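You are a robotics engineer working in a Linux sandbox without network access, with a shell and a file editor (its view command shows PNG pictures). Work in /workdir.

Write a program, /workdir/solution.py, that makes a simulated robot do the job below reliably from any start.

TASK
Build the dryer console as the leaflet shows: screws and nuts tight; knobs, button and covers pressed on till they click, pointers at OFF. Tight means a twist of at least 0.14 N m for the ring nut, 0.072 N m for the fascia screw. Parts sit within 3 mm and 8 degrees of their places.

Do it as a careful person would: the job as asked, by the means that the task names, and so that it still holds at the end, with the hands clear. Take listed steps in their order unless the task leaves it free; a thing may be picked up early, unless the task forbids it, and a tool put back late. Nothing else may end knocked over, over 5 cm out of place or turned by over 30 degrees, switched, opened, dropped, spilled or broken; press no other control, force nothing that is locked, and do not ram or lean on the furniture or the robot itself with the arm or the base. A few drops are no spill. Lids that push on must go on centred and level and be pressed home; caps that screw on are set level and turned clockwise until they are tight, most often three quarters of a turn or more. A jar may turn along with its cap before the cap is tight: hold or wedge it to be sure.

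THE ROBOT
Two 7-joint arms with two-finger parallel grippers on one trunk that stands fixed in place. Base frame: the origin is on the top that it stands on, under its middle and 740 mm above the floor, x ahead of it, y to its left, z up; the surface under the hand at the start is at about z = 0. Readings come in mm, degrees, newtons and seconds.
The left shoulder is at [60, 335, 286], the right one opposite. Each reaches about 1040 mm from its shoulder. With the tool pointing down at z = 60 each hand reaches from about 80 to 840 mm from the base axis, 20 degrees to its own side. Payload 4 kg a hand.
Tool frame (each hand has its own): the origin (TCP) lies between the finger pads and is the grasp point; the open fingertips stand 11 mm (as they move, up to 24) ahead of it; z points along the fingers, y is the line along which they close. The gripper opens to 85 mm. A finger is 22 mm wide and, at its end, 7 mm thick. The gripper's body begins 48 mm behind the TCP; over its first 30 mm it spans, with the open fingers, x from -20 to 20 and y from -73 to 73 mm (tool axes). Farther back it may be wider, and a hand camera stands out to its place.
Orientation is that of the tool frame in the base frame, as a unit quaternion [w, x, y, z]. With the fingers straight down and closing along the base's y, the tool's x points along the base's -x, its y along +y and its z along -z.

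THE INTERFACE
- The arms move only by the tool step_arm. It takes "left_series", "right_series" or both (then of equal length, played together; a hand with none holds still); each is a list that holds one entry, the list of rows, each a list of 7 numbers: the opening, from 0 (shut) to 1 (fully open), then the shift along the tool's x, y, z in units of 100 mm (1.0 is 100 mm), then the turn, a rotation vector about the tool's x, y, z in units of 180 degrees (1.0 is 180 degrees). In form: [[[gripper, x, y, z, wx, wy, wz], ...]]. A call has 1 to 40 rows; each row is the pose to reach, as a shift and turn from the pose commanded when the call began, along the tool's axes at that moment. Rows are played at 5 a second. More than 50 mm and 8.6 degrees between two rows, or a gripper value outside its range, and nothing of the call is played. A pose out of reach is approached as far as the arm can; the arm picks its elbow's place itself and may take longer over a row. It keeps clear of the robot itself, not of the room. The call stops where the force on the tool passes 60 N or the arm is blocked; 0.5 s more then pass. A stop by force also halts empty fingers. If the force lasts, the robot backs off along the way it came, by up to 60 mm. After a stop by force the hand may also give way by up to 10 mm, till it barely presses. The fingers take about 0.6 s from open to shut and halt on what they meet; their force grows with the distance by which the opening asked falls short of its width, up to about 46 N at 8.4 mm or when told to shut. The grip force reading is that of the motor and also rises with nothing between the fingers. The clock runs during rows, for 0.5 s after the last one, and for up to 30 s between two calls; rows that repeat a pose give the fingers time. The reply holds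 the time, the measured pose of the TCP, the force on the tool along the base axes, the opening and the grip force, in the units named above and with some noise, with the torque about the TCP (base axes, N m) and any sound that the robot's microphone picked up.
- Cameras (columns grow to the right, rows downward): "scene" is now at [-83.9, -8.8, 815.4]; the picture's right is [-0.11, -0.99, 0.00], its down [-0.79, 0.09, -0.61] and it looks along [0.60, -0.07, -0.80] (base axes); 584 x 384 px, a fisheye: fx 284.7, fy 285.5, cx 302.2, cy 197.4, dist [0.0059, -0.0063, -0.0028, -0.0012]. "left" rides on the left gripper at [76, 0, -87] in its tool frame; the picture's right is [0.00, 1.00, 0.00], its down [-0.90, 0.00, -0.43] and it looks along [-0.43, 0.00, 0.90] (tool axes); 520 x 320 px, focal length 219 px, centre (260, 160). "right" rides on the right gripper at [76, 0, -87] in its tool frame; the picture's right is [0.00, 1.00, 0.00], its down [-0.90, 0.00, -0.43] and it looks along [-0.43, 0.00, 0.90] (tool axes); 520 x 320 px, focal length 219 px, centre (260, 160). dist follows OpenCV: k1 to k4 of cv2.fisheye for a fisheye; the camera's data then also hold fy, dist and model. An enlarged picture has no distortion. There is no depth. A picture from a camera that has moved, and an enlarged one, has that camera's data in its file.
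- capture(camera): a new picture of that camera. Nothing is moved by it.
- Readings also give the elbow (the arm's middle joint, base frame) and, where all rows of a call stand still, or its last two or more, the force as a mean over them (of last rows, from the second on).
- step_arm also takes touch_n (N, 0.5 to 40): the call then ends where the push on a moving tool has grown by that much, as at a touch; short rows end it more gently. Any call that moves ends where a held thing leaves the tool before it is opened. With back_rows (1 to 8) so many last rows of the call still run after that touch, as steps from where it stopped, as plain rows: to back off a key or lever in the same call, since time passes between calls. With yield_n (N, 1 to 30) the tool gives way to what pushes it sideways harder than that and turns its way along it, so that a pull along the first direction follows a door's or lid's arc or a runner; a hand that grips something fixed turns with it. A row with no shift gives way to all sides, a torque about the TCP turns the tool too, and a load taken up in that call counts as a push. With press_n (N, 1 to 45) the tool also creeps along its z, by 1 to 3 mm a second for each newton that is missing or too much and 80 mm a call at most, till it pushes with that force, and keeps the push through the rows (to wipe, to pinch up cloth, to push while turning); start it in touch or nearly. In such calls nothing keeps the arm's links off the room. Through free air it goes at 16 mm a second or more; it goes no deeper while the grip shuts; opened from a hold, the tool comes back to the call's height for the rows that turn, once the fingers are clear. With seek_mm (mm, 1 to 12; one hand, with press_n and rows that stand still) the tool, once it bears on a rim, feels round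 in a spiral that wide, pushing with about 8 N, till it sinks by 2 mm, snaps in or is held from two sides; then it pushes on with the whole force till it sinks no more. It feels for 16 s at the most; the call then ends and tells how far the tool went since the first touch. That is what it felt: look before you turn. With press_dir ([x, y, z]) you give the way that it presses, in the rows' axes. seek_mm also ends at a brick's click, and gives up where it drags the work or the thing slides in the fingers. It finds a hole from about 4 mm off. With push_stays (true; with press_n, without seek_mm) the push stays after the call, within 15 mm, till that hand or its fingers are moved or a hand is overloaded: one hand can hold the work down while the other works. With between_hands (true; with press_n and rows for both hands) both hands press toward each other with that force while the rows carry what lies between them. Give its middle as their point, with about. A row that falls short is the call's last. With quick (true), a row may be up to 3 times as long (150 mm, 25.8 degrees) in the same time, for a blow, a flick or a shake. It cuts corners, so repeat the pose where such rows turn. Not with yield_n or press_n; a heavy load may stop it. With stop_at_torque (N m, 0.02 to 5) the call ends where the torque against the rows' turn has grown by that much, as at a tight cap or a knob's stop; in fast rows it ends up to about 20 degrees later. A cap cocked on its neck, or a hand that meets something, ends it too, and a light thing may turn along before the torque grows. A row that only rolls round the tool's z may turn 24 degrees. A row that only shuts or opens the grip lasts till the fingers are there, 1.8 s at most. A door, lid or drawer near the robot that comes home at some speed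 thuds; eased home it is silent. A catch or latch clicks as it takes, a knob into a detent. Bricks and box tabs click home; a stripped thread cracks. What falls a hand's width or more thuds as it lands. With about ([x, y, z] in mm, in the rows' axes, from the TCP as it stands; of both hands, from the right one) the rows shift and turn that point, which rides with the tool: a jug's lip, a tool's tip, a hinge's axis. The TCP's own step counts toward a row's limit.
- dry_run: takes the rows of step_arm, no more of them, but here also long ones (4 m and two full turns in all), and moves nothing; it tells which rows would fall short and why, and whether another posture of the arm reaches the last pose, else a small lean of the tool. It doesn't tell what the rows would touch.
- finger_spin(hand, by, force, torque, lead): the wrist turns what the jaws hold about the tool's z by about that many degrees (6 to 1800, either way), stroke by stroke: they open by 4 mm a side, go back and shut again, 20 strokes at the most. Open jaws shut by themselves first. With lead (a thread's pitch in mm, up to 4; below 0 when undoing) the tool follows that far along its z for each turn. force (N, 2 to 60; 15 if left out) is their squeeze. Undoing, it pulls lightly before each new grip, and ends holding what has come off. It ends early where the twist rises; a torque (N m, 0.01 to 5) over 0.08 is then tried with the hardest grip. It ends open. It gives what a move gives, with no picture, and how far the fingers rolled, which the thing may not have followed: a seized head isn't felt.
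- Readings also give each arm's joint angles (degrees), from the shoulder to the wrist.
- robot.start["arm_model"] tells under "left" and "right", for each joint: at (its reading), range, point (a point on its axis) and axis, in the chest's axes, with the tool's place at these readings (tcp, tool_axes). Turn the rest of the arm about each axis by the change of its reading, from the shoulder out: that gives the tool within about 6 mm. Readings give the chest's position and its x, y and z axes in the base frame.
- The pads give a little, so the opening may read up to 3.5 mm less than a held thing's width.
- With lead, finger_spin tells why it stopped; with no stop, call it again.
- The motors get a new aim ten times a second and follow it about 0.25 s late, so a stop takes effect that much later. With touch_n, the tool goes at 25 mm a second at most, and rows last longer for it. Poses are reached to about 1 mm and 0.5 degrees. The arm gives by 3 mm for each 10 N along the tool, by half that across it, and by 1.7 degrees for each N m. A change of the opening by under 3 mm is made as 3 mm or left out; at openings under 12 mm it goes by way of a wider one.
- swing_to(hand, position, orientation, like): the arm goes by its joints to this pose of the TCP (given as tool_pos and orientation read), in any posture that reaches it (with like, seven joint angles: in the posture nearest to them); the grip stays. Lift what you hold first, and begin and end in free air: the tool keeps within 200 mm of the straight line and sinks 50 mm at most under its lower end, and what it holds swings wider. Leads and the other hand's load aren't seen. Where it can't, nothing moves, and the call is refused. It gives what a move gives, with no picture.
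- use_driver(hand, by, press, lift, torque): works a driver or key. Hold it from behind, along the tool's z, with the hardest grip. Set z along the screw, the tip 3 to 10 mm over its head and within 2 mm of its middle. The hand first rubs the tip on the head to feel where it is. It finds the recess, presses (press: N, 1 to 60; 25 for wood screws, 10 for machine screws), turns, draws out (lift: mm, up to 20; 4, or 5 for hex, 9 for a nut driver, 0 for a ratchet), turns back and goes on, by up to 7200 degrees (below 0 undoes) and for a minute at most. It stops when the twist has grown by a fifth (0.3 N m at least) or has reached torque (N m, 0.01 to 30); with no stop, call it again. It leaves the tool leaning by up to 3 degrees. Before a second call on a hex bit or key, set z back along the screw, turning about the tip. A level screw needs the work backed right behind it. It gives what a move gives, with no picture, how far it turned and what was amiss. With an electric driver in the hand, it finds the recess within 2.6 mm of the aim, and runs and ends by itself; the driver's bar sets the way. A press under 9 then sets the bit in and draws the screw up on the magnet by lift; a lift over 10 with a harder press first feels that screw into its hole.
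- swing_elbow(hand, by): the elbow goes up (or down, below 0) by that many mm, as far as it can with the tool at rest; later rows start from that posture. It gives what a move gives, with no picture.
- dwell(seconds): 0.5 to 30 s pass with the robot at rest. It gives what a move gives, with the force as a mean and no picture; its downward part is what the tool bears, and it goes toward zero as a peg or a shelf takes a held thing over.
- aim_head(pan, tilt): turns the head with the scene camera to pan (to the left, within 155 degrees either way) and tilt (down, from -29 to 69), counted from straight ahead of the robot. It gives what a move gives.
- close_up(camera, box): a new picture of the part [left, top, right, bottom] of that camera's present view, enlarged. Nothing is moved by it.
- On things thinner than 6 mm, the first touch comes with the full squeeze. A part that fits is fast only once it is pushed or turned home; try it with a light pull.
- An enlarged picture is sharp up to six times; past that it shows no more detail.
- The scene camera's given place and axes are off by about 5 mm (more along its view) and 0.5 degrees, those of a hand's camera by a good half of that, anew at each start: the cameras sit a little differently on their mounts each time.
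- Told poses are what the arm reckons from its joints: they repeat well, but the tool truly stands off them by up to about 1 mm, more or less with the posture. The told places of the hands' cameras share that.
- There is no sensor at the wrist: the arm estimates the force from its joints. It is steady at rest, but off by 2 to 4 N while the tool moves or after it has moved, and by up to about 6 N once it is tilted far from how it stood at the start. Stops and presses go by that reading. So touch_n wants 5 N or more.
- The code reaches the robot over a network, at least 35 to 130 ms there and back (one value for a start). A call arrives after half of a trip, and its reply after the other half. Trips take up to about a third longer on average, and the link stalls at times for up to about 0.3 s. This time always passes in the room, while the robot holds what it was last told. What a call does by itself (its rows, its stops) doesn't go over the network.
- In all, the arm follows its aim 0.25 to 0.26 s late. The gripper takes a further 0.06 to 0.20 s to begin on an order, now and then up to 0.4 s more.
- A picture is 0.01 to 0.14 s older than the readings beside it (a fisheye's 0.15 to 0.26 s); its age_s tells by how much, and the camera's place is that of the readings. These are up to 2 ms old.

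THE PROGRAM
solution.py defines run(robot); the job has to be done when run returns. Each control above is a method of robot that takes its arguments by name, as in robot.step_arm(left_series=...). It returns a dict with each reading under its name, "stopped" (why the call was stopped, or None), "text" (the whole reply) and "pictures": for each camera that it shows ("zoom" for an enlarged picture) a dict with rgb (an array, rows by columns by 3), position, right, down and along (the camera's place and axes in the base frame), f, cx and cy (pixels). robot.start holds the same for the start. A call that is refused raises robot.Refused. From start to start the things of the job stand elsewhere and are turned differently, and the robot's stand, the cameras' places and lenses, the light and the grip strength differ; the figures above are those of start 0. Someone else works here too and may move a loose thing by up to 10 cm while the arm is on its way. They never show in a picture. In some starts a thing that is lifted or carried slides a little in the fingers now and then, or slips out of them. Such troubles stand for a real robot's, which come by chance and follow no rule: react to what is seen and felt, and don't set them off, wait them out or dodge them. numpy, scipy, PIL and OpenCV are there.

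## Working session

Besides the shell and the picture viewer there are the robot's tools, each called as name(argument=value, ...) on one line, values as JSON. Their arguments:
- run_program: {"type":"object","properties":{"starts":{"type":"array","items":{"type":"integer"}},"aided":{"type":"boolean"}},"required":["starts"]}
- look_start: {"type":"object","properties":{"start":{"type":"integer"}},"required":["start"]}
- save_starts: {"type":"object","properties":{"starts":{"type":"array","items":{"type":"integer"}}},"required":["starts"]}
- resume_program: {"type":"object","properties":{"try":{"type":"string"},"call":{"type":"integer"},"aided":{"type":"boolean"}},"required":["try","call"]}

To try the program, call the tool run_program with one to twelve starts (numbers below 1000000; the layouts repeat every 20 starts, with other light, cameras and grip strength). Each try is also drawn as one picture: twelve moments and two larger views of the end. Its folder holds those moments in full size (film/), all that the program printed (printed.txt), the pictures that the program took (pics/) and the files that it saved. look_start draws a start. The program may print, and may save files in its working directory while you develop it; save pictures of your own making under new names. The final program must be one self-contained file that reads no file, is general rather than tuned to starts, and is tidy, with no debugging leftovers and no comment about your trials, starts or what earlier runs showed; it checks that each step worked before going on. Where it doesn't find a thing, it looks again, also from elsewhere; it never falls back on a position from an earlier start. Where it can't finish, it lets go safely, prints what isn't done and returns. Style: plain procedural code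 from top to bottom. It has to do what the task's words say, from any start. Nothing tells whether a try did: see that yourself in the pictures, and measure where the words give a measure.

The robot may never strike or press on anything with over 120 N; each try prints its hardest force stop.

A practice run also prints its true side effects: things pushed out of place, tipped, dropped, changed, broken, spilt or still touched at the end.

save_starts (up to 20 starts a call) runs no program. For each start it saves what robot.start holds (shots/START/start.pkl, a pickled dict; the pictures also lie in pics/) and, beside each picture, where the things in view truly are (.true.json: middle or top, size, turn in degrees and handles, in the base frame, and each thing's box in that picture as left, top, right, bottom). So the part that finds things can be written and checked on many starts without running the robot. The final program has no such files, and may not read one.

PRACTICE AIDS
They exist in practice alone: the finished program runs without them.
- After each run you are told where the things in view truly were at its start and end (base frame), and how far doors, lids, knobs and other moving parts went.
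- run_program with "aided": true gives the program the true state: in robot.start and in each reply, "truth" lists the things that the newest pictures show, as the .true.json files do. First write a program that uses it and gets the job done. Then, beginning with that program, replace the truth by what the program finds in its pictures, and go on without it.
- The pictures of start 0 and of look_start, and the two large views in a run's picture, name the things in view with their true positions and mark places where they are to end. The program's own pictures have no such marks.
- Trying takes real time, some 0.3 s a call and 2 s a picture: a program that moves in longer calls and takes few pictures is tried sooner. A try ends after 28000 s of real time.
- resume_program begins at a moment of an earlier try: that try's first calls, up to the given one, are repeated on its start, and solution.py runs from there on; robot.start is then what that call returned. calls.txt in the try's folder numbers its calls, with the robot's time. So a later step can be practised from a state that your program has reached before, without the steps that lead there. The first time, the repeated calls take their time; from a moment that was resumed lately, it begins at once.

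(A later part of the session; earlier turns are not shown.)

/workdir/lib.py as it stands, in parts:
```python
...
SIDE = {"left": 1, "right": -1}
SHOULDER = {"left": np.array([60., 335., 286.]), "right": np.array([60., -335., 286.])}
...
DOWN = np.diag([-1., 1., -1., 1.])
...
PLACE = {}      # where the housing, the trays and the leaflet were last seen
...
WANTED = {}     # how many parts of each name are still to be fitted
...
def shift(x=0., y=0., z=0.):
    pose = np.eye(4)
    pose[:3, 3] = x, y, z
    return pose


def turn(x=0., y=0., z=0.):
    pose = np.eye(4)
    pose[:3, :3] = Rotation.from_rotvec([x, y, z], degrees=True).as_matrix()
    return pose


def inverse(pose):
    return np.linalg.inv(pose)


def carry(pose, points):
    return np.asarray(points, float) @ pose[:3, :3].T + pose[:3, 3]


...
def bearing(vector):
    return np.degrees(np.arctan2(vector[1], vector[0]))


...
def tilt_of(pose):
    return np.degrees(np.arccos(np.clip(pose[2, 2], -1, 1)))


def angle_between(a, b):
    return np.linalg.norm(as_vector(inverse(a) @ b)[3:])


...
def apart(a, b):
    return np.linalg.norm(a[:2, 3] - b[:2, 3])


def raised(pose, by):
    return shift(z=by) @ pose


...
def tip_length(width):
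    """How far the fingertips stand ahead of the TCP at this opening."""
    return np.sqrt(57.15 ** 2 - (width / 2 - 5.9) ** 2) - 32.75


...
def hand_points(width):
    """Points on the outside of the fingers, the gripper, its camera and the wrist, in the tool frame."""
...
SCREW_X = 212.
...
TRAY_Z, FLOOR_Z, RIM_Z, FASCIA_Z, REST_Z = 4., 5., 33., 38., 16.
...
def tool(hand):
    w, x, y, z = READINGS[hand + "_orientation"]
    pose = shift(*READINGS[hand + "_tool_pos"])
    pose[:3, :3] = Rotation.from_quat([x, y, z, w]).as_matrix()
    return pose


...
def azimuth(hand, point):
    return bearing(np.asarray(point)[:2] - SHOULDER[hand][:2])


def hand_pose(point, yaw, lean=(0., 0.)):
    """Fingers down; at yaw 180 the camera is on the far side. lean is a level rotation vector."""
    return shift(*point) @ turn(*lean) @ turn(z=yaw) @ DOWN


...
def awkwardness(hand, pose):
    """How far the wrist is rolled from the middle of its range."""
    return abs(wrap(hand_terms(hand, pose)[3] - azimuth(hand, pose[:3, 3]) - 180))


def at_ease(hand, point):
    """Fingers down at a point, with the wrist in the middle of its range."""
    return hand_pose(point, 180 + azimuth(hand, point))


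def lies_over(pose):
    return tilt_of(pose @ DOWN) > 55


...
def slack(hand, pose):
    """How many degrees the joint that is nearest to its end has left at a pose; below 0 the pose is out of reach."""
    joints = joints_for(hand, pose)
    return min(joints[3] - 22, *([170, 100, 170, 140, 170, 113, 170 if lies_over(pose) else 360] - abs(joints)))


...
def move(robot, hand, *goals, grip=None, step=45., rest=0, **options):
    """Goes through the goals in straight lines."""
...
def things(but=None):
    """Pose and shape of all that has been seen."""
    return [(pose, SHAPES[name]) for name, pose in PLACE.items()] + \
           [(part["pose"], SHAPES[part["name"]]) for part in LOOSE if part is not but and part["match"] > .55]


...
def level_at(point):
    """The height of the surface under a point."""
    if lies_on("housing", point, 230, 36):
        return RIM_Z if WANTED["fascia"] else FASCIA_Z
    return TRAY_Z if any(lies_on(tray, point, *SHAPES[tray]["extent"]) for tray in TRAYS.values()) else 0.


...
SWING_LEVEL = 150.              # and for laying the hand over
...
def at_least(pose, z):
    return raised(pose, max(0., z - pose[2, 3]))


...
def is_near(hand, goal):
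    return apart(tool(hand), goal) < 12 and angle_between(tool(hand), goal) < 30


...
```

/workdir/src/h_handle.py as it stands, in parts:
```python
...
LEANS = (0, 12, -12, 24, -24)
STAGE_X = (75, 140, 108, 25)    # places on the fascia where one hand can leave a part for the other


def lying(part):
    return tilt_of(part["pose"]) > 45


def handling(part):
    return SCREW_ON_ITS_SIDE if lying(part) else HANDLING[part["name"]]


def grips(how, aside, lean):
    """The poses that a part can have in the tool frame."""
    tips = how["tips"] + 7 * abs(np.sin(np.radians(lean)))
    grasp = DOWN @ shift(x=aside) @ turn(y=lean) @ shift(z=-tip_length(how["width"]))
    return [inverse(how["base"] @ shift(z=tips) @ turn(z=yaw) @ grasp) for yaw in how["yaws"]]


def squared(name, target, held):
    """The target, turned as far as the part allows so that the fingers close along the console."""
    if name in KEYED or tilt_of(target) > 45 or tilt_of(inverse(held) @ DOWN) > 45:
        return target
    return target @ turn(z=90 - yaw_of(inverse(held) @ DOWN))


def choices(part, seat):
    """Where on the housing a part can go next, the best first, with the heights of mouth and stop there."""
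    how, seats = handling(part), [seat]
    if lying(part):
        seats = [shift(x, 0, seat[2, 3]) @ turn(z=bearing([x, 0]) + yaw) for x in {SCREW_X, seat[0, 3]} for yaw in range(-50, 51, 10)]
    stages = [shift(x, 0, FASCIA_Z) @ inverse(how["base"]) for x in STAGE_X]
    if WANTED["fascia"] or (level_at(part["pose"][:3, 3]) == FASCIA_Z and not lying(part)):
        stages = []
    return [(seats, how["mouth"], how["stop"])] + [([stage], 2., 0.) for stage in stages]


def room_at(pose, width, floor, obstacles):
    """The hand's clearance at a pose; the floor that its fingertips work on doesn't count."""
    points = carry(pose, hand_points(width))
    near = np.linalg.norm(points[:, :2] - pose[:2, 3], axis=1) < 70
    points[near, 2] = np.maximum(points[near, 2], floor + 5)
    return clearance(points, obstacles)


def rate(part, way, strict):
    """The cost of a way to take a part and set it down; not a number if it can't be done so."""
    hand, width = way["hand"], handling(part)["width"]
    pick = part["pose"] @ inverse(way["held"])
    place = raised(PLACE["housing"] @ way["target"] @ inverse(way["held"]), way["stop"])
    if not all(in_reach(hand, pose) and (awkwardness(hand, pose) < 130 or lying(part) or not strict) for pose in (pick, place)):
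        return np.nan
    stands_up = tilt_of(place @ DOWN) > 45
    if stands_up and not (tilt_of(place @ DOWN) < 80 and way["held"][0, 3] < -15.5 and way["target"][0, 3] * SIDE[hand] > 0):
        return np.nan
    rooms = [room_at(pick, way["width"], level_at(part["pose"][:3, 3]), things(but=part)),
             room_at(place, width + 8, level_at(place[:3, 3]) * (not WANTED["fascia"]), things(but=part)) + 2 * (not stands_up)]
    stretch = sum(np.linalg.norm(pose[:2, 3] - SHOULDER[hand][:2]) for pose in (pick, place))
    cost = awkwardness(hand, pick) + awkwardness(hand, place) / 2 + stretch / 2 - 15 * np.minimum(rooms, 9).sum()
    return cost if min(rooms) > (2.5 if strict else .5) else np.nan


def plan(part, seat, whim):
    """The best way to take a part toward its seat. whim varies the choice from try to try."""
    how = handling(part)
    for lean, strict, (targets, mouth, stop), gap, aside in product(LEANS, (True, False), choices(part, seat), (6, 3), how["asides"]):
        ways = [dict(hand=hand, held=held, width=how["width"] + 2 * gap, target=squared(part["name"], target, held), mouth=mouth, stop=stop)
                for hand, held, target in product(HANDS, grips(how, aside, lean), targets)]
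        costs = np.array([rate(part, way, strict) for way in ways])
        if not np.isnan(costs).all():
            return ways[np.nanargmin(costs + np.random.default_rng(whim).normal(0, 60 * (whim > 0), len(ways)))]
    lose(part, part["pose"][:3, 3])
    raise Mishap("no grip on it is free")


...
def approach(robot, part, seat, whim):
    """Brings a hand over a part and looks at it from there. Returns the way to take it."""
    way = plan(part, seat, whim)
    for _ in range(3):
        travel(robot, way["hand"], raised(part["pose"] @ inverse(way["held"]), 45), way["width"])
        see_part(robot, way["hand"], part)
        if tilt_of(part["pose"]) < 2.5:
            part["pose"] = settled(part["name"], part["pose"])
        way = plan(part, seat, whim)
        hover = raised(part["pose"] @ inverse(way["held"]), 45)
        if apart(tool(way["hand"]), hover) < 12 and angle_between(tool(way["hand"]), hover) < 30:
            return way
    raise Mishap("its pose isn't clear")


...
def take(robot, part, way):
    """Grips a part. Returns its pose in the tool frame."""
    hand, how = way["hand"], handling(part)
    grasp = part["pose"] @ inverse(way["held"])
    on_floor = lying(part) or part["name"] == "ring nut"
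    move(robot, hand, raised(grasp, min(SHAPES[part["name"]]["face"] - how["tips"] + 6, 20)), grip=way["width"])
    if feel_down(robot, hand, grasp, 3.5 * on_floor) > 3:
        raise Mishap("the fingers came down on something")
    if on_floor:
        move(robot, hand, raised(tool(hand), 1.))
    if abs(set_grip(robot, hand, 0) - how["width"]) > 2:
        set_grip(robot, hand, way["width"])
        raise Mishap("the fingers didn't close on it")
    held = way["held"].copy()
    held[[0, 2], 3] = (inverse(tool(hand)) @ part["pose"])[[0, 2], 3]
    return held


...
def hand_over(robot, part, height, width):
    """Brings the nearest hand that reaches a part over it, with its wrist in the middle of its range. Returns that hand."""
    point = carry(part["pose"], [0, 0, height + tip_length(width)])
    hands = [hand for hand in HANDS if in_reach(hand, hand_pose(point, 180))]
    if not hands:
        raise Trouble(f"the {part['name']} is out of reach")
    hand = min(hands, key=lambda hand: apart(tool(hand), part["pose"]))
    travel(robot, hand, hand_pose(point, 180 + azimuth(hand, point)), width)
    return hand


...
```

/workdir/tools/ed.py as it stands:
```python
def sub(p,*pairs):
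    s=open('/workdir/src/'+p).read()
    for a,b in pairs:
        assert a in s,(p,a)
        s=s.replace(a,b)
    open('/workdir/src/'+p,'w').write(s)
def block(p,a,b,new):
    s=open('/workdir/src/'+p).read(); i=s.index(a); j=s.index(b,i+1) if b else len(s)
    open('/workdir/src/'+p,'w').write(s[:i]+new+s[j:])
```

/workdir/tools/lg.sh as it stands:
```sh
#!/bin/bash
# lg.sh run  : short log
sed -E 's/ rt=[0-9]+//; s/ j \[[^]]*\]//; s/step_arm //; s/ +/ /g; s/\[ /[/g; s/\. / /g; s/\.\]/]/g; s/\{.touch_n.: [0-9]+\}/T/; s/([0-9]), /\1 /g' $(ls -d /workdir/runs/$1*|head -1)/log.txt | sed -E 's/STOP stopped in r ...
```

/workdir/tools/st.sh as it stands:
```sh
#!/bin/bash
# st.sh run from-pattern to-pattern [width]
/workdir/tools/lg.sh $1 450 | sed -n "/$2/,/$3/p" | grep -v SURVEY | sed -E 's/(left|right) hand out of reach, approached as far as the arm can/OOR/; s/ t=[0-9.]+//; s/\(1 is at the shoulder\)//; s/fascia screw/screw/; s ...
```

View /workdir/view/a.png

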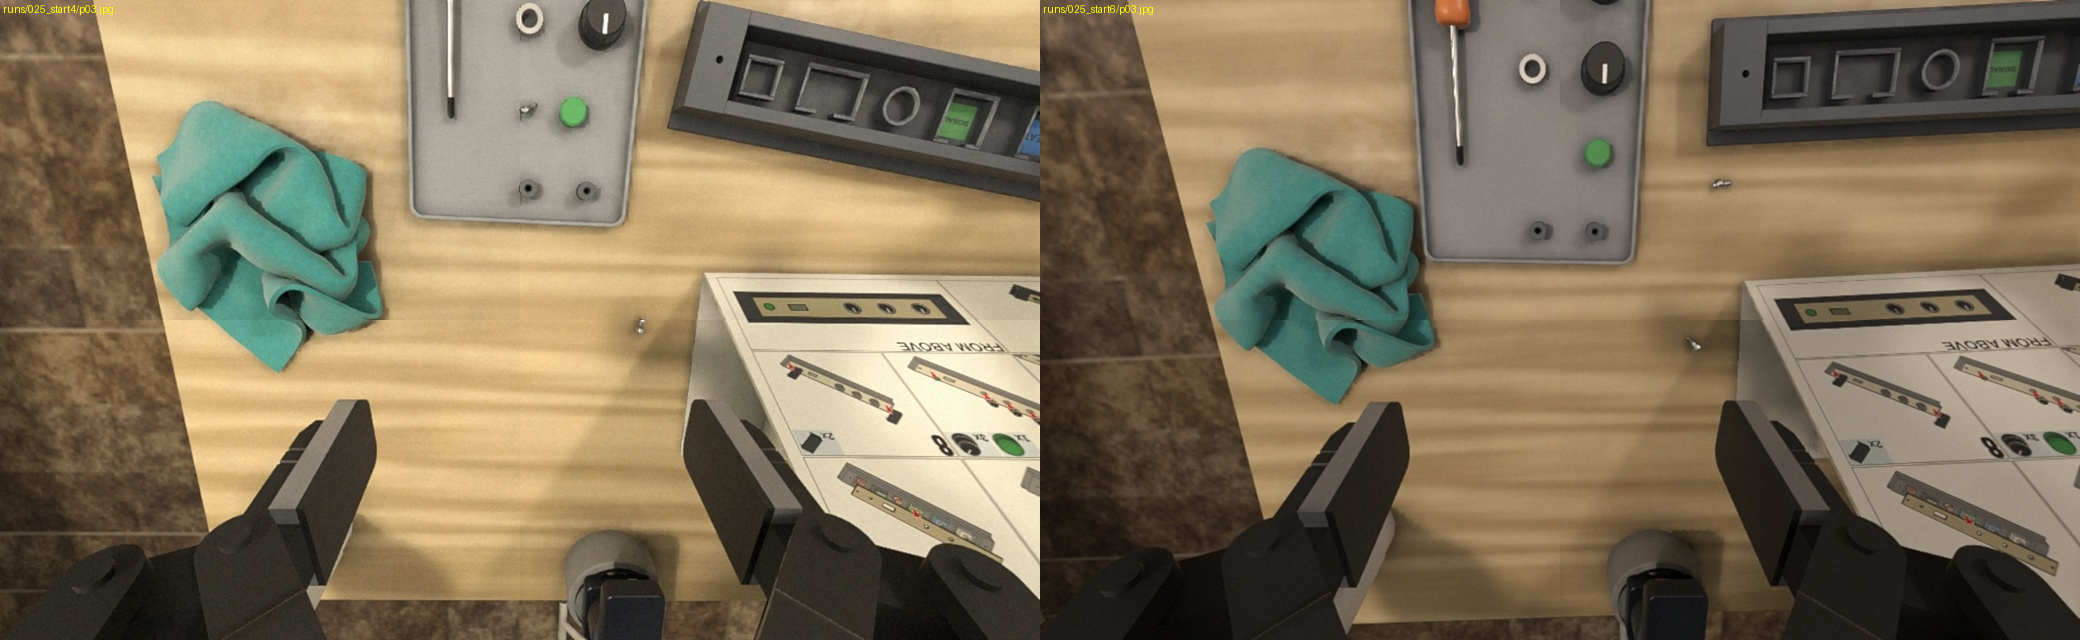

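```bash
cd /workdir && tools/st.sh 025_start0 "== step 7" "== step 9" 170 | grep -v run_down | head -48; for s in 0 1 2 3 4 5 6 7; do echo start $s; tools/st.sh 025_start$s "== step 7" "== step 9" 170 | grep -B3 -A0 "feel_down<lower" | grep -E "screw q|feel_down<lower" | head -6; done
```

```text
== step 7 screw call 144
 plan left w 20.7 hand [292 201 25 -24 -0 -0] target [212 0 28 0 0 30] 0.1s
145 travel<approach l 18 [353.6 269.4 158.0] F [0.0 1.5 1.4] w 20.7 0.1 
146 travel<approach l 10 [292.2 200.3 70.2] F [0.4 1.8 1.8] w 20.7 0.0 
 speck v036 [302 196 4] q=0.84 [312 194.1 1.7 -11.9 -75.3 -15.3]
 plan left w 20.7 hand [294 200 25 -18 -0 -0] target [212 0 28 0 0 30] 0.1s
148 take l 1 [293.2 200.1 44.7] F [-0.4 0.5 1.2] w 20.7 0.1 
149 feel_down<take l 1 T [294.1 200.3 24.1] F [-0.9 0.8 1.9] w 20.7 0.0 TOUCH 
150 take l 1 [294.2 200.4 25.2] F [0.4 1.5 0.5] w 20.7 0.0 
151 take l 1 [294.1 200.4 25.1] F [0.4 1.6 0.4] w 9.2 45.7 
152 travel<travel r 15 [469.3 -400.5 239.8] F [0.6 -0.4 0.2] w 66.4 0.0 
153 travel<line_up l 20 [453.5 96.7 115.3] F [-2.3 1.1 1.5] w 9.2 46.0 
154 travel<line_up l 12 [462.7 90.8 115.2] F [-0.8 -0.1 2.1] w 9.2 46.3 OOR:row 10 (row 10: joint 4 at its end ; short by 1.0 mm and 8.0 degrees)
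155 travel<line_up l 2 [462.5 90.5 86.2] F [-2.1 -0.3 1.7] w 9.2 45.7 
 fit v037 screw q=0.58 [474.5 76.4 63 -0.5 0.3 129.2] d [0.9 -0.2 0.1 0 0.4 0.2] 
 fit v037 housing q=0.89 [507.6 -133.4 -0.3 0 0.2 99.2] d [-0.3 -0.3 -0.6 0.1 0.1 0.1] 
157 feel_down<line_up l 1 T [462.6 89.8 63.9] F [-2.6 0.0 3.8] w 9.2 45.8 
 fit v038 screw q=0.60 [474.1 75.9 40.7 1.4 -0.4 129.2] d [-0.1 -0.1 0.1 0 -1.2 0.2] 
 fit v038 housing q=0.84 [507.7 -133.3 -0.7 0 0.1 99.2] d [0.1 -0.1 -0.7 0.1 -0 0 ] 
159 lower l 1 [461.5 89.6 64.0] F [-1.5 0.6 1.3] w 9.2 46.1 
160 feel_down<lower l 1 T [462.2 90.2 54.0] F [-2.6 -0.2 4.6] w 8.7 46.0 TOUCH 
161 release l 2 [462.2 90.2 54.0] F [-2.5 0.4 3.4] w 16.5 0.1 
162 release l 2 [462.5 90.5 99.0] F [-1.9 0.6 1.0] w 16.5 0.1 
 fit v039 housing q=0.85 [507.7 -131.7 -0.5 0 0 99.2] d [1.6 -0.4 -0.5 0 -0 -0 ] 
 fit v039 screw q=0.72 [473.2 77.6 32.5 0 0 129.2] d [0.5 0.6 0 -0 0 0 ] 
 plan right w 20.7 hand [473 78 64 219 0 0] target [-212 0 28 0 0 0] 0.1s
164 travel<travel l 22 [463.4 91.3 114.4] F [-2.0 0.4 2.3] w 16.5 0.0 OOR:row 2 (row 2: joint 4 at its end ; short by 1.0 mm and 6.0 degrees)
165 travel<travel l 16 [465.9 99.0 117.1] F [-2.0 -0.9 0.2] w 16.5 0.1 OOR:row 1 (row 1: joint 4 at its end ; short by 17.0 mm and 4.0 degrees)
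!! MISHAP the left hand didn't get there
 plan right w 20.7 hand [473 78 64 129 0 0] target [-212 0 28 0 0 90] 0.1s
166 travel<travel l 21 [468.4 478.0 239.0] F [-0.3 1.8 -0.2] w 16.5 0.1 
167 travel<approach r 13 [473.2 77.7 108.7] F [1.8 -1.1 -1.3] w 20.4 0.0 
 fit v040 housing q=0.87 [507.4 -131.5 1 0.2 0.2 99.3] d [0.3 0.7 1.1 0.2 -0 0.2] 
 fit v040 screw q=0.81 [473.2 77.2 34 0.2 0.1 129.3] d [-1 -0.2 -0 -0 -0 0 ] 
 plan right w 20.7 hand [473 77 65 129 0 0] target [-212 0 28 0 0 90] 0.1s
169 take r 1 [474.0 76.7 78.3] F [-1.0 -0.7 -2.0] w 20.4 0.0 
170 feel_down<take r 1 T [472.9 77.1 64.8] F [-0.7 -0.9 1.5] w 20.4 0.0 
171 take r 1 [473.0 77.1 65.2] F [-1.0 -1.7 2.2] w 8.7 46.3 
172 travel<line_up r 13 [539.5 -340.9 91.1] F [1.6 -0.5 0.9] w 8.7 46.0 
 fit v041 screw q=0.58 [539 -340.3 59.8 -2.8 0.4 -171 ] d [0.2 -0.1 0.1 0 -1.4 0 ] 
 fit v041 housing q=0.67 [508.3 -130.9 1.4 0 0.1 99 ] d [0.5 0.2 1.5 0 0 -0.3] 
174 feel_down<line_up r 1 T [541.4 -340.4 75.1] F [1.3 -0.6 0.8] w 8.7 45.8 
 fit v042 screw q=0.50 [542 -339.7 44 0.4 -0 -170.6] d [0 0.1 -0 0.1 0.2 0 ] 
 fit v042 housing q=0.66 [509.4 -130.6 1 -0 -0 98.6] d [0.2 0.4 1.1 -0 0 -0.4] 
176 lower r 1 [540.6 -339.9 72.4] F [1.7 0.1 0.3] w 8.7 45.9 
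177 feel_down<lower r 1 T [540.5 -340.6 65.6] F [-0.6 -3.1 0.6] w 8.7 45.4 TOUCH 
178 release r 2 [540.5 -340.8 65.5] F [-0.9 -3.2 0.6] w 16.5 0.0 
179 release r 2 [540.7 -340.1 111.5] F [-0.4 -1.7 -1.1] w 16.5 0.0 
start 0
 fit v038 screw q=0.60 [474.1 75.9 40.7 1.4 -0.4 129.2] d [-0.1 -0.1 0.1 0 -1.2 0.2] 
160 feel_down<lower l 1 T [462.2 90.2 54.0] F [-2.6 -0.2 4.6] w 8.7 46.0 TOUCH 
 fit v042 screw q=0.50 [542 -339.7 44 0.4 -0 -170.6] d [0 0.1 -0 0.1 0.2 0 ] 
177 feel_down<lower r 1 T [540.5 -340.6 65.6] F [-0.6 -3.1 0.6] w 8.7 45.4 TOUCH 
 fit v046 screw q=0.29 [491.6 -39.9 46.7 54.3 -45.6 87.8] d [9.2 0 -1.2 0 -13 -0 ] W
195 feel_down<lower l 1 T [495.0 -50.5 62.6] F [-1.3 0.9 4.2] w 8.7 45.7 
start 1
 fit v043 screw q=0.52 [499.6 -373.6 41.7 -1.9 -0.7 -130.3] d [0.1 0.1 -0 0 -1.3 0 ] 
165 feel_down<lower r 1 T [488.9 -387.6 55.4] F [-1.2 1.8 4.4] w 8.8 44.1 
 fit v053 screw q=0.53 [503 51.4 42.8 0.4 -0.3 69.8] d [0.1 -0 -0.1 -0 -0.6 -0.1] 
220 feel_down<lower l 1 T [509.5 68.0 59.5] F [-2.5 -0.6 10.1] w 8.8 43.4 hardest press of base, trunk or arm so far:41 N
start 2
 fit v036 screw q=0.56 [432.6 -441.4 40.7 -2.3 -0.5 -127.4] d [0 0.1 0 0 -1 0 ] 
155 feel_down<lower r 1 T [423.1 -455.7 54.1] F [-2.0 -1.5 7.3] w 8.8 46.5 
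 fit v042 screw q=0.68 [487.3 -21.3 42.7 2.1 -0.4 132.3] d [0.2 -0 -0.2 0 -1.2 0.1] 
186 feel_down<lower l 1 T [475.5 -8.8 56.0] F [-1.1 0.1 4.5] w 8.8 47.2 
start 3
 fit v043 screw q=0.55 [448.2 -511.6 42.6 -0.3 -0.6 -141.8] d [-0.2 0 0.1 0 -0.6 0.1] 
174 feel_down<lower r 1 T [434.5 -522.2 66.8] F [-2.0 -0.6 3.0] w 8.3 46.8 TOUCH 
177 feel_down<lower r 1 T [435.0 -523.5 62.1] F [-1.1 -1.9 4.9] w 8.3 47.1 TOUCH 
 fit v091 screw q=0.59 [463.6 -85.1 42.4 -0.9 0 117.8] d [0.2 -0 -0.3 0 1 0 ] 
295 feel_down<lower l 1 T [455.5 -69.6 60.1] F [-0.6 3.5 2.4] w 9.0 47.1 OOR:row 1 (row 1: joint 2 5 at its end ; short by 8.0 mm and 1.0 degrees)
298 feel_down<lower l 1 T [454.1 -71.3 62.9] F [-1.3 0.0 -2.8] w 9.0 46.7 OOR:row 1 (row 1: joint 2 5 at its end ; short by 12.0 mm and 1.0 degrees)
start 4
 fit v039 screw q=0.61 [433.8 -467.3 42.5 -2.5 -0.4 -149.6] d [0.1 0 0.1 -0 -1.5 -0.1] 
167 feel_down<lower r 1 T [419.1 -475.3 55.3] F [-0.5 -0.4 4.8] w 8.9 43.8 
 fit v065 screw q=0.29 [485.1 -166 47.4 46.1 -54.9 70.8] d [7.3 -0.1 -3 0 -9.4 0 ] W
281 feel_down<lower r 1 T [483.1 -176.5 62.8] F [0.0 1.4 1.0] w 8.9 43.4 TOUCH 
start 5
 fit v056 screw q=0.61 [514.7 -422.2 43.7 -0.4 -0.6 -144.3] d [0 0 0 -0 -0.7 -0.2] 
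179 feel_down<lower r 1 T [500.3 -431.9 57.6] F [1.1 -2.0 4.6] w 8.8 37.6 
 fit v078 screw q=0.49 [547 1.9 42.9 0.9 -1.2 65.5] d [0.6 0 -0.7 0 -1.1 0.1] W
256 feel_down<lower l 1 T [554.6 17.5 54.4] F [0.9 -1.7 3.0] w 8.8 38.3 
start 6
 fit v038 screw q=0.55 [511 -466.3 41.6 -1 0.3 -107.3] d [0 0 -0.1 0 -0.4 -0 ] 
164 feel_down<lower r 1 T [506.5 -482.6 55.9] F [1.5 -0.4 7.7] w 8.9 41.7 
 fit v061 screw q=0.67 [492.9 -39.4 41.8 1.9 -0.7 142.8] d [0.3 -0 -0.3 0 -1.2 0.1] 
302 feel_down<lower l 1 T [479.4 -33.3 61.7] F [-2.8 3.0 6.8] w 8.9 41.9 the left forearm leant on something, up to 27 N: stops so far:2 the hardest at 60 N
305 feel_down<lower l 1 T [480.3 -28.4 57.1] F [-2.4 1.7 0.9] w 8.9 42.2 STOP the force on the tool changed by as much as was asked; the commanded pose now lies on the ro
start 7
 fit v039 screw q=0.67 [477.1 84.5 41.8 1.2 -0.5 126.9] d [0.5 -0 -0.3 0 -0.8 0 ] 
158 feel_down<lower l 1 T [467.2 97.9 55.8] F [0.7 -1.7 2.6] w 8.7 29.5 
 fit v043 screw q=0.37 [453.3 -339.6 49.4 1.5 2 72 ] d [-3.3 0 -8.7 0 -2.7 0 ] W
173 feel_down<lower r 1 T [456.4 -339.7 64.3] F [-0.3 0.2 2.2] w 8.7 39.6 TOUCH 
 fit v049 screw q=0.55 [479.8 82.6 41.6 0.2 0.3 126.5] d [1 0.1 0.2 -0 0.1 -0.1] 
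204 feel_down<lower l 1 T [468.7 96.5 55.3] F [1.8 -2.1 -1.5] w 8.7 40.3 TOUCH 
```

```bash
cd /workdir && tools/st.sh 025_start3 "== step 16" "== step 19" 170 | grep -E "plan|fit|MISHAP|== step|release" | head -60; grep SURVEY runs/025_start3/log.txt | sed -E 's/np.float64\(([0-9.]+)\)/\1/g' | grep -oE "p[0-9]+ |\('end cover[^)]*\)" | tr '\n' ' ' | cut -c1-1800
```

```text
== step 16 end cover call 566
 plan right w 48.0 hand [431 -95 47 268 9 -3] target [-212 0 26 0 0 0] 0.2s
 fit v138 housing q=0.66 [452.2 -296.6 0.4 -0.1 -0.1 87.5] d [0.3 0.4 0.3 -0.1 0 -0.1] 
 fit v138 end cover q=0.58 [433.7 -100.4 10.4 -4.3 -14.4 176.2] d [-1.7 -1.9 -0 0 -0.1 -1.2] 
 fit v138 end cover q=0.60 [433 -94.4 10.4 0.1 -16.9 176.1] d [-0.7 -7.9 0 -1.5 -3 -0.9] W
 plan right w 48.0 hand [432 -102 48 87 -3 -2] target [-212 0 26 0 0 180] 0.3s
 fit v139 housing q=0.68 [451.8 -296.6 0 0.3 0.1 87.3] d [0.1 -0.2 0.5 0.2 -0.1 -0.2] 
 fit v139 end cover q=0.57 [433.8 -103.3 10.5 -3.8 -14.6 176.1] d [-0.1 2.9 -0.1 0 0 0.1] 
 fit v139 end cover q=0.51 [442.4 -107 7.8 -6 -13.3 174.4] d [-8.9 6.1 -2.8 0.7 1.4 -1.8] W
 plan right w 48.0 hand [433 -100 49 86 -15 -1] target [-212 0 26 0 0 180] 1.1s
!! MISHAP the fingers came down on something
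 plan right w 48.0 hand [433 -100 49 86 -15 -1] target [-212 0 26 0 0 180] 1.0s
 fit v140 housing q=0.68 [452.1 -296.9 0.4 -0.1 -0.1 87.4] d [-0.4 0 0.5 -0.1 -0 0.1] 
 fit v140 end cover q=0.60 [434.1 -104.5 10.5 -4.3 -14.5 176.2] d [-0.4 0.9 -0 -0 0 0 ] 
 fit v140 end cover q=0.54 [426.2 -100.1 6.6 -3 -15.2 175.9] d [7.7 -3 -3.9 -0.5 -0.9 -0.2] W
 plan right w 48.0 hand [433 -101 48 86 -15 -2] target [-212 0 26 0 0 180] 1.1s
!! MISHAP the fingers came down on something
 plan right w 48.0 hand [433 -101 48 86 -15 -2] target [-212 0 26 0 0 180] 0.9s
 fit v141 housing q=0.70 [452.3 -296.9 0.4 -0.1 -0.2 87.4] d [-0 -0.1 0.6 -0.2 -0.1 0 ] 
 fit v141 end cover q=0.58 [434.2 -104.4 10.6 -4.4 -14.6 176.4] d [0.1 -0.1 -0 -0 0 0.1] 
 fit v141 end cover q=0.42 [428.4 -101.6 11.7 6.3 15.5 -175.9] d [6 -2.6 1.1 -0.5 1.8 6.3] W
 plan right w 48.0 hand [433 -101 49 86 -15 -2] target [-212 0 26 0 0 180] 1.0s
!! MISHAP the fingers came down on something
 plan right w 48.0 hand [433 -101 49 86 -15 -2] target [-212 0 26 0 0 180] 1.0s
 fit v142 housing q=0.69 [452.3 -296.8 0.2 -0.1 -0.2 87.4] d [0.1 -0 0.4 -0.2 -0.1 -0 ] 
 fit v142 end cover q=0.58 [434.2 -104.3 10.4 -4.4 -14.6 176.3] d [0.1 0 0 -0 -0 -0.1] 
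 fit v142 end cover q=0.45 [430.2 -102.5 12.6 -20.1 -4.5 175.8] d [4.1 -1.6 2.3 6.1 10.4 -1.1] W
 plan right w 48.0 hand [433 -101 48 86 -15 -2] target [-212 0 26 0 0 180] 1.2s
!! MISHAP the fingers came down on something
 plan right w 48.0 hand [433 -101 48 86 -15 -2] target [-212 0 26 0 0 180] 1.0s
 fit v143 housing q=0.70 [452.5 -296.9 0.2 -0.2 -0.3 87.5] d [-0.1 0 0.3 -0.3 -0.1 0 ] 
 fit v143 end cover q=0.62 [434.2 -104.5 10.4 -4.6 -14.6 176.4] d [-0 0 0 -0 0 0.1] 
 fit v143 end cover q=0.42 [427.1 -101.2 8 -6.1 -13.7 175.5] d [7.3 -2.8 -2.4 0.5 0.9 -1 ] W
 plan right w 48.0 hand [433 -101 48 86 -15 -2] target [-212 0 26 0 0 180] 1.0s
!! MISHAP the fingers came down on something
 plan right w 48.0 hand [433 -101 48 86 -15 -2] target [-212 0 26 0 0 180] 0.9s
 fit v144 housing q=0.68 [452.3 -296.9 -0.2 -0.1 -0.3 87.4] d [-0 0.2 0 -0.2 -0.1 -0 ] 
 fit v144 end cover q=0.59 [433.9 -104.3 10.1 -4.5 -14.7 176.6] d [0.2 -0.1 0 -0 -0 0.2] 
 fit v144 end cover q=0.50 [429.7 -102 11.6 -18.5 -6 176.2] d [4.6 -2.2 1.5 5.3 9.2 -0.7] W
 plan right w 48.0 hand [433 -96 48 267 9 -3] target [-212 0 26 0 0 0] 0.2s
 fit v145 housing q=0.66 [452 -296.7 0 -0.2 -0.2 87.4] d [0.2 0.3 0 -0.2 -0 -0 ] 
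 fit v145 end cover q=0.46 [433.8 -103.9 10.1 -4.5 -14.4 176.1] d [-0.1 -0.3 -0 0.1 -0 -0.5] 
 fit v145 end cover q=0.71 [445.2 -107.5 11.2 2.2 -16.6 175.8] d [-11.7 2.8 1.1 -1.2 -4.4 -0.2] W
 plan right w 48.0 hand [447 -101 49 267 11 1] target [-212 0 26 0 0 0] 0.0s
 fit v146 housing q=0.70 [451.9 -296.8 0 0.1 0.1 87.3] d [-0.1 -0.3 0 0.1 0 -0.1] 
 fit v146 end cover q=0.72 [447.5 -107.6 11.2 2.8 -16.5 175.5] d [-2 -0.1 0 0 -0.1 -0.2] 
 plan right w 48.0 hand [449 -101 49 266 11 1] target [-212 0 26 0 0 0] 0.0s
!! MISHAP the fingers came down on something
 plan right w 48.0 hand [449 -101 49 266 11 1] target [-212 0 26 0 0 0] 0.0s
 fit v147 housing q=0.69 [452.3 -296.9 -0.1 0 0 87.5] d [-0.1 0.1 -0.1 0 0 0.2] 
 fit v147 end cover q=0.67 [445.7 -107.6 11 2.8 -16.5 175.4] d [1.6 0 0 0 -0.1 -0.3] 
 plan right w 48.0 hand [448 -101 49 266 11 1] target [-212 0 26 0 0 0] 0.0s
!! MISHAP the fingers came down on something
 plan right w 48.0 hand [448 -101 49 266 11 1] target [-212 0 26 0 0 0] 0.0s
 fit v148 housing q=0.69 [452 -297.1 0.1 -0.1 0 87.5] d [-0.2 0.2 -0.1 -0 0.1 -0 ] 
 fit v148 end cover q=0.70 [445.8 -107.7 11.1 2.9 -16.5 176 ] d [-0.2 -0.1 0 -0 -0.1 0.7] 
 plan right w 48.0 hand [448 -101 49 267 11 2] target [-212 0 26 0 0 0] 0.0s
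!! MISHAP the fingers came down on something
 plan right w 48.0 hand [448 -101 49 267 11 2] target [-212 0 26 0 0 0] 0.0s
 fit v149 housing q=0.70 [451.7 -296.7 0.1 0 0 87.4] d [0.4 0.2 0 0 0 -0 ] 
p01  ('end cover', 306, -253, 0.62) ('end cover', 423, -698, 0.7) ('end cover', 441, -601, 0.73) p02  ('end cover', 306, -253, 0.62) ('end cover', 423, -698, 0.7) ('end cover', 754, -550, 0.62) ('end cover', 441, -601, 0.79) p03  ('end cover', 306, -253, 0.62) ('end cover', 423, -698, 0.7) ('end cover', 754, -550, 0.62) ('end cover', 441, -601, 0.79) ('end cover', 432, -103, 0.69) p04  ('end cover', 306, -253, 0.62) ('end cover', 423, -698, 0.7) ('end cover', 754, -550, 0.62) ('end cover', 441, -601, 0.79) ('end cover', 432, -103, 0.69) p05  ('end cover', 306, -253, 0.62) ('end cover', 754, -550, 0.62) ('end cover', 432, -103, 0.69) ('end cover', 426, -693, 0.68) ('end cover', 440, -603, 0.75) p06  ('end cover', 306, -253, 0.62) ('end cover', 754, -550, 0.62) ('end cover', 432, -103, 0.69) ('end cover', 426, -693, 0.68) ('end cover', 442, -601, 0.79) p07  ('end cover', 306, -253, 0.62) ('end cover', 754, -550, 0.62) ('end cover', 432, -103, 0.69) ('end cover', 426, -693, 0.68) ('end cover', 442, -601, 0.79) p08  ('end cover', 306, -253, 0.62) ('end cover', 754, -550, 0.62) ('end cover', 432, -103, 0.69) ('end cover', 426, -693, 0.68) ('end cover', 442, -601, 0.79) p09  ('end cover', 306, -253, 0.62) ('end cover', 754, -550, 0.62) ('end cover', 432, -103, 0.69) ('end cover', 441, -602, 0.68) ('end cover', 423, -697, 0.7) p10  ('end cover', 306, -253, 0.62) ('end cover', 754, -550, 0.62) ('end cover', 432, -103, 0.69) ('end cover', 423, -697, 0.7) ('end cover', 441, -601, 0.78) p11  ('end cover', 306, -253, 0.62) ('end cover', 754, -550, 0.62) ('end cover', 432, -103, 0.69) ('end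 cover', 423, -697, 0.7) ('end cover', 441, -601, 0.78) ('end cover', 465, -76, 0.58) p12  ('end cover', 306, -253, 0.62) ('end cover', 754, -550, 0.62) ('end cover', 432, -103, 0.69) ('end cover'
```

```bash
cd /workdir && cat > /tmp/e1.py <<'EOF'
import sys; sys.path.insert(0,'/workdir/tools')
from ed import *
block('h_handle.py','STAGE_X =','def lying','''STAGE_X = (138, 70, 25, 108)    # places on the fascia where a part can be left to be taken anew


''')
block('h_handle.py','def grips','def squared','''def grips(how, aside, lean):
    """The poses that a part can have in the tool frame, with the fingertips above the floor that it stands on."""
    grasp = DOWN @ turn(y=lean) @ shift(aside, 0, 5 - tip_length(how["width"]))
    if how["tips"] + 5 + carry(grasp, hand_points(how["width"]))[:, 2].min() < .3:
        return []
    return [inverse(how["base"] @ shift(z=how["tips"] + 5) @ turn(z=yaw) @ grasp) for yaw in how["yaws"]]


''')
block('h_handle.py','def choices','def room_at','''def choices(part, seat):
    """Where on the housing a part can go next, the best first, with the heights of mouth and stop there."""
    how, seats = handling(part), [[seat]]
    if lying(part):
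        seats = [[shift(x, 0, seat[2, 3]) @ turn(z=bearing([x, 0]) + yaw) for yaw in range(-50, 51, 10)]
                 for x in sorted({seat[0, 3], SCREW_X})]
    stages = [shift(x, 0, FASCIA_Z) @ inverse(how["base"]) for x in STAGE_X]
    if WANTED["fascia"] or (level_at(part["pose"][:3, 3]) == FASCIA_Z and not lying(part)):
        stages = []
    return [(group, how["mouth"], how["stop"]) for group in seats] + [([stage], 2., 0.) for stage in stages]


''')
block('h_handle.py','def rate','def plan','''def rate(part, way, strict):
    """The cost of a way to take a part and set it down; not a number if it can't be done so."""
    hand, width = way["hand"], handling(part)["width"]
    pick = part["pose"] @ inverse(way["held"])
    place = raised(PLACE["housing"] @ way["target"] @ inverse(way["held"]), way["stop"])
    if strict and not lying(part) and max(awkwardness(hand, pick), awkwardness(hand, place)) > 130:
        return np.nan
    if lies_over(place) and not (tilt_of(place @ DOWN) < 80 and way["held"][0, 3] < -15.5 and way["target"][0, 3] * SIDE[hand] > 0):
        return np.nan
    spare = min(slack(hand, pick), *(slack(hand, pose) - 8 * lies_over(place) for pose in (place, at_least(place, SWING_LEVEL))))
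    if spare < 0:
        return np.nan
    rooms = [room_at(pick, way["width"], level_at(part["pose"][:3, 3]), things(but=part)),
             room_at(place, width + 8, level_at(place[:3, 3]) * (not WANTED["fascia"]), things(but=part)) + 2 * (not lies_over(place))]
    stretch = sum(np.linalg.norm(pose[:2, 3] - SHOULDER[hand][:2]) for pose in (pick, place))
    cost = awkwardness(hand, pick) + stretch / 2 - 15 * np.minimum(rooms, 9).sum()
    cost += -8 * min(spare, 20) if lies_over(place) else awkwardness(hand, place) / 2
    return cost if min(rooms) > (2.5 if strict else .5) else np.nan


''')
sub('h_handle.py',
('''        hover = raised(part["pose"] @ inverse(way["held"]), 45)
        if apart(tool(way["hand"]), hover) < 12 and angle_between(tool(way["hand"]), hover) < 30:
''','''        if is_near(way["hand"], raised(part["pose"] @ inverse(way["held"]), 45)):
'''),
('''    if on_floor:
        move(robot, hand, raised(tool(hand), 1.))
''',''),
('in_reach(hand, hand_pose(point, 180))','slack(hand, at_ease(hand, point)) > 0'),
('hand_pose(point, 180 + azimuth(hand, point))','at_ease(hand, point)'),
)
EOF
python3 /tmp/e1.py; for s in 0 1 2 3 4 5 6 7; do tools/st.sh 025_start$s "== step 7" "== step 12" 170 | grep -A2 "feel_down<take" | grep -E "take" | awk '{printf "%s | ", $0} NR%3==0{print ""}' | sed -E 's/feel_down<take//; s/[0-9]+ take . 1//g' | head -7; done | cut -c1-200
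```

```text
149  l 1 T [294.1 200.3 24.1] F [-0.9 0.8 1.9] w 20.7 0.0 TOUCH  |  [294.2 200.4 25.2] F [0.4 1.5 0.5] w 20.7 0.0  |  [294.1 200.4 25.1] F [0.4 1.6 0.4] w 9.2 45.7  | 
170  r 1 T [472.9 77.1 64.8] F [-0.7 -0.9 1.5] w 20.4 0.0  |  [473.0 77.1 65.2] F [-1.0 -1.7 2.2] w 8.7 46.3  | 185 feel_down<take l 1 T [397.5 144.4 28.3] F [-1.4 2.0 8.1] w 13.7 0.1  | 
 [397.5 144.4 28.3] F [-1.4 2.0 7.7] w 13.7 0.0  |  [397.9 143.4 28.3] F [-1.1 0.2 4.9] w 8.7 45.6  | 157  r 1 T [327.1 71.1 24.2] F [0.4 -0.9 0.8] w 20.3 0.1 TOUCH  |  [327.2 71.2 25.2] F [0.6 -0.5 -
188  l 1 T [363.0 130.2 24.2] F [-0.6 0.4 2.0] w 20.3 0.0 TOUCH  |  [362.7 129.1 25.0] F [0.3 0.7 0.2] w 20.3 0.1  |  [362.7 129.2 24.9] F [0.3 0.8 0.2] w 8.8 43.9  | 
212  l 1 T [362.9 130.8 24.1] F [-0.2 0.7 2.6] w 20.3 0.0 STOP the force on the tool changed by as much as was asked; the commanded pose now lies on the row |  [363.0 130.8 25.2] F [1.2 0.8 1.7] w 20.
245  l 1 T [684.6 223.8 27.0] F [-0.4 2.0 3.7] w 33.5 0.1 hardest press of base, trunk or arm so far:41 N |  [684.6 223.8 26.9] F [-0.4 2.1 4.1] w 33.5 0.1 hardest press of base, trunk or arm so far:4
262  r 1 T [499.3 -87.3 61.0] F [-2.5 -1.1 3.1] w 33.5 0.2 hardest press of base, trunk or arm so far:41 N |  [499.3 -87.4 61.1] F [-0.7 -0.6 -0.1] w 33.5 0.6 hardest press of base, trunk or arm so fa
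293  l 1 T [618.9 222.5 26.9] F [-0.1 1.7 5.1] w 33.5 0.2 hardest press of base, trunk or arm so far:41 N |  [618.8 222.4 26.9] F [0.7 1.7 4.0] w 33.5 0.3 hardest press of base, trunk or arm so far:41
310  r 1 T [500.2 -88.8 61.1] F [-1.4 0.2 1.8] w 32.5 0.1 hardest press of base, trunk or arm so far:41 N |  [500.1 -88.9 61.1] F [-1.3 0.4 0.5] w 32.5 0.0 hardest press of base, trunk or arm so far:4
147  r 1 T [298.6 9.4 24.5] F [-0.9 -0.4 4.5] w 20.4 0.1 TOUCH  |  [299.0 10.5 25.1] F [0.2 0.1 2.0] w 20.4 0.1  |  [299.0 10.5 25.1] F [0.3 0.1 2.1] w 9.2 47.0  | 
178  l 1 T [287.1 54.6 24.4] F [-0.2 -0.2 2.3] w 20.4 0.2 TOUCH  |  [286.8 54.8 25.2] F [0.3 -0.4 1.1] w 20.4 0.1  |  [286.8 54.9 25.1] F [0.3 -0.5 1.1] w 8.8 46.9  | 
210  r 1 T [524.9 121.7 27.2] F [-1.6 -1.4 4.1] w 33.6 0.2  |  [525.0 121.7 27.2] F [-1.7 -1.4 4.5] w 33.6 0.2  |  [525.3 122.2 28.1] F [-1.7 -1.2 4.5] w 21.6 46.9  | 
241  l 1 T [656.6 125.7 27.3] F [-1.7 -1.1 1.9] w 33.6 0.1  |  [656.6 125.7 27.3] F [-0.7 -1.5 0.0] w 33.6 0.1  |  [657.2 125.5 28.1] F [-0.3 -2.2 0.5] w 22.1 46.6  | 
258  r 1 T [471.2 -157.8 61.4] F [-1.1 -0.8 5.0] w 31.5 0.0  |  [471.1 -157.7 61.4] F [-0.8 -1.1 2.4] w 31.5 0.4  |  [470.9 -157.9 62.2] F [-1.2 -0.1 4.1] w 22.1 47.2  | 
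290  r 1 T [591.1 123.5 27.4] F [0.0 0.4 4.6] w 33.2 0.1  |  [591.2 123.5 27.4] F [-0.6 0.1 5.1] w 33.2 0.4  |  [590.8 123.8 28.3] F [0.9 -1.4 5.5] w 21.6 46.7  | 
166  r 1 T [247.1 -35.6 25.8] F [-1.1 -0.2 -0.4] w 20.5 0.1 TOUCH  |  [247.0 -35.4 26.5] F [0.0 0.4 -0.9] w 20.5 0.1  |  [247.1 -35.4 26.5] F [0.0 0.5 -0.9] w 8.3 46.3  | 
286  l 1 T [422.3 85.6 28.1] F [-2.6 0.1 4.6] w 20.5 0.1  |  [422.3 85.6 28.1] F [-2.1 -0.1 4.1] w 20.5 0.1  |  [423.0 85.5 28.4] F [-1.1 1.4 5.2] w 9.0 46.5  | 
331  r 1 T [549.6 54.9 26.9] F [-1.4 -1.0 4.4] w 33.3 0.1  |  [549.6 54.9 26.9] F [-0.9 -0.4 3.5] w 33.3 0.0  |  [550.3 55.7 27.9] F [-0.9 0.5 3.4] w 22.1 46.1  | 
362  r 1 T [615.5 62.5 26.9] F [-1.0 -1.0 3.3] w 32.3 0.5  |  [615.5 62.5 26.8] F [-0.8 -0.9 3.7] w 32.3 0.0  |  [616.4 63.1 27.8] F [-1.2 -1.0 4.6] w 22.1 47.3  | 
393  l 1 T [681.7 69.1 27.3] F [-1.1 0.8 4.0] w 33.3 0.1  |  [681.7 69.1 27.3] F [-0.2 0.9 3.4] w 33.3 0.2  |  [682.4 69.9 28.1] F [-1.4 0.9 2.9] w 22.1 46.7  | 
410  r 1 T [457.4 -223.2 61.1] F [-0.7 -0.5 4.4] w 33.3 0.1  |  [457.3 -223.2 61.1] F [-0.5 -0.3 2.4] w 33.3 0.3  |  [457.6 -223.0 62.0] F [0.2 0.3 3.2] w 21.1 47.1  | 
159  r 1 T [467.3 103.5 28.1] F [-0.2 -0.4 5.4] w 20.4 0.1  |  [467.3 103.4 28.1] F [0.6 0.3 3.8] w 20.4 0.1  |  [467.2 103.6 28.2] F [0.7 0.4 3.2] w 8.9 43.8  | 
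223  r 1 T [291.4 -15.8 28.8] F [1.8 1.5 0.2] w 21.1 0.0 TOUCH  |  [291.8 -15.7 30.3] F [1.5 1.6 0.0] w 21.1 0.0  |  [292.1 -15.6 30.8] F [1.7 1.2 1.8] w 0.0 33.7  | 
247  r 1 T [268.0 -5.2 26.8] F [-0.6 0.4 2.0] w 14.9 0.1 TOUCH  |  [267.7 -4.0 27.6] F [-0.8 0.1 -0.2] w 14.9 0.1  |  [267.7 -4.5 27.4] F [-0.8 0.6 -0.4] w 0.0 35.2  | 
273  r 1 T [318.1 -13.1 24.2] F [-0.1 0.3 2.5] w 20.9 0.3 TOUCH  |  [318.0 -11.9 25.1] F [-0.3 0.3 0.5] w 20.9 0.1  |  [318.1 -12.4 25.0] F [-0.3 0.5 0.6] w 8.9 43.6  | 
171  r 1 T [273.9 72.5 23.9] F [0.3 -1.9 6.1] w 20.4 0.4  |  [273.9 72.5 23.9] F [0.4 -1.4 4.3] w 20.4 0.3  |  [272.8 73.0 24.1] F [-0.3 -0.7 3.6] w 9.2 38.1  | 
248  l 1 T [467.3 82.9 28.2] F [-0.2 -0.8 5.8] w 14.4 0.1  |  [467.3 82.8 28.2] F [-0.2 -0.3 5.5] w 14.4 0.1  |  [467.8 83.4 28.3] F [0.1 -0.1 2.8] w 9.2 37.6  | 
279  l 1 T [704.3 145.4 27.2] F [1.2 -0.9 2.4] w 33.6 0.0  |  [704.3 145.4 27.2] F [1.3 -0.9 1.3] w 33.2 0.3  |  [704.1 145.4 28.1] F [0.5 -2.2 2.0] w 22.0 37.5  | 
295  r 1 T [536.1 -135.2 61.0] F [-0.4 0.1 4.6] w 33.2 0.0  |  [536.1 -135.2 61.0] F [0.7 0.6 2.1] w 33.2 1.0  |  [536.5 -135.4 61.9] F [1.2 0.3 1.8] w 22.0 37.6  | 
326  l 1 T [637.9 145.4 27.1] F [-0.4 -0.7 2.5] w 33.6 0.1  |  [637.9 145.4 27.1] F [0.0 -0.4 2.0] w 33.6 0.0  |  [638.1 145.1 28.3] F [0.3 -0.2 2.6] w 21.2 37.8  | 
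343  r 1 T [535.9 -134.5 60.8] F [1.4 0.3 4.1] w 32.4 0.1  |  [535.8 -134.5 60.9] F [0.8 0.6 2.4] w 32.0 0.1  |  [536.5 -134.5 61.9] F [0.1 -0.1 3.4] w 21.2 37.7  | 
375  r 1 T [570.7 142.7 27.0] F [-1.1 1.1 3.2] w 32.0 0.2 TOUCH  |  [571.0 144.0 27.9] F [-0.4 1.1 1.5] w 32.0 0.1  |  [571.1 144.0 28.0] F [-0.5 1.3 1.6] w 21.6 37.8  | 
156  r 1 T [413.7 -31.3 24.3] F [0.4 -0.8 5.8] w 20.4 0.0  |  [413.7 -31.3 24.3] F [0.6 -0.4 4.1] w 20.4 0.1  |  [414.5 -31.1 24.2] F [2.0 -0.5 3.9] w 8.9 41.7  | 
187  r 1 T [273.7 -23.1 25.9] F [0.7 -1.9 1.2] w 21.5 0.0 TOUCH  |  [273.4 -22.8 27.1] F [0.6 -1.9 0.1] w 21.5 0.0  |  [274.0 -22.4 30.1] F [1.5 -1.4 7.3] w 0.0 33.6  | 
198  r 1 T [271.6 -17.7 26.0] F [-0.4 -1.0 1.4] w 20.7 0.1 TOUCH  |  [271.6 -17.8 26.8] F [-0.3 -0.8 0.5] w 20.7 0.2  |  [272.4 -17.2 30.1] F [0.6 -1.4 8.0] w 0.0 32.0  | 
209  r 1 T [271.1 -18.6 25.9] F [0.7 -1.0 0.4] w 20.7 0.1 TOUCH  |  [271.1 -18.8 26.8] F [0.7 -1.1 -0.1] w 20.7 0.0  |  [272.1 -17.7 30.1] F [1.2 -1.3 8.1] w 0.0 32.1  | 
217  r 1 T [270.5 -19.2 26.0] F [0.1 -2.2 0.8] w 20.7 0.3 TOUCH  |  [270.4 -19.1 26.8] F [0.4 -1.8 -0.1] w 20.7 0.0  |  [271.3 -18.3 30.3] F [0.8 -0.6 5.2] w 0.0 33.7 STOP the force on the tool passed
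229  l 1 T [266.1 -17.8 26.5] F [-2.4 0.5 2.0] w 20.7 1.0 STOP the force on the tool changed by as much as was asked; the commanded pose now lies on the row |  [266.1 -18.0 27.5] F [-1.9 0.3 1.3] w 20
247  l 1 T [270.5 -21.7 25.8] F [-2.9 0.5 2.6] w 20.7 0.0 STOP the force on the tool changed by as much as was asked; the commanded pose now lies on the row |  [270.9 -21.8 26.8] F [-2.9 0.1 1.8] w 20
149  l 1 T [320.2 188.9 23.8] F [0.1 -0.6 6.4] w 20.3 0.1  |  [320.2 188.9 23.8] F [0.5 -0.9 3.3] w 20.3 0.1  |  [320.1 188.7 24.0] F [0.1 -0.9 3.8] w 8.7 29.0  | 
166  r 1 T [478.7 84.1 64.2] F [0.8 0.4 0.9] w 20.3 0.1  |  [478.7 84.1 64.2] F [0.4 -0.1 0.9] w 8.7 39.6  | 196 feel_down<take l 1 T [442.1 213.6 27.3] F [-1.1 0.7 4.4] w 20.7 0.3  | 
 [442.0 213.1 27.4] F [-0.4 0.3 2.2] w 20.7 0.2  |  [442.3 213.0 27.9] F [0.0 -0.3 2.7] w 9.1 39.6  | 227  l 1 T [508.0 253.3 26.6] F [0.2 -0.6 1.8] w 33.6 0.6  | 
 [507.8 252.3 27.3] F [-0.4 -0.5 -0.1] w 33.6 0.1  |  [508.2 252.5 27.3] F [-0.8 -1.6 0.0] w 22.0 40.3  | 244  r 1 T [471.9 -54.7 61.3] F [1.8 0.2 4.4] w 33.6 0.3  | 
 [471.9 -54.7 61.3] F [2.0 0.4 2.3] w 33.6 0.2  |  [471.8 -54.4 62.0] F [1.6 0.3 3.9] w 22.0 39.6  | 275  l 1 T [639.0 249.9 26.5] F [-1.3 -1.3 2.7] w 34.0 0.4  | 
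 [639.2 250.6 26.5] F [-0.2 -0.4 0.7] w 33.6 0.1  |  [639.5 249.9 27.3] F [-0.2 -1.8 1.1] w 22.0 39.7  | 309  l 1 T [572.2 251.3 26.7] F [-0.6 -0.3 2.0] w 32.5 0.0  | 
 [572.2 251.2 26.8] F [-0.3 0.1 1.8] w 32.5 0.0  |  [572.4 249.9 27.3] F [-0.8 -2.3 1.9] w 22.0 39.6  | 
```

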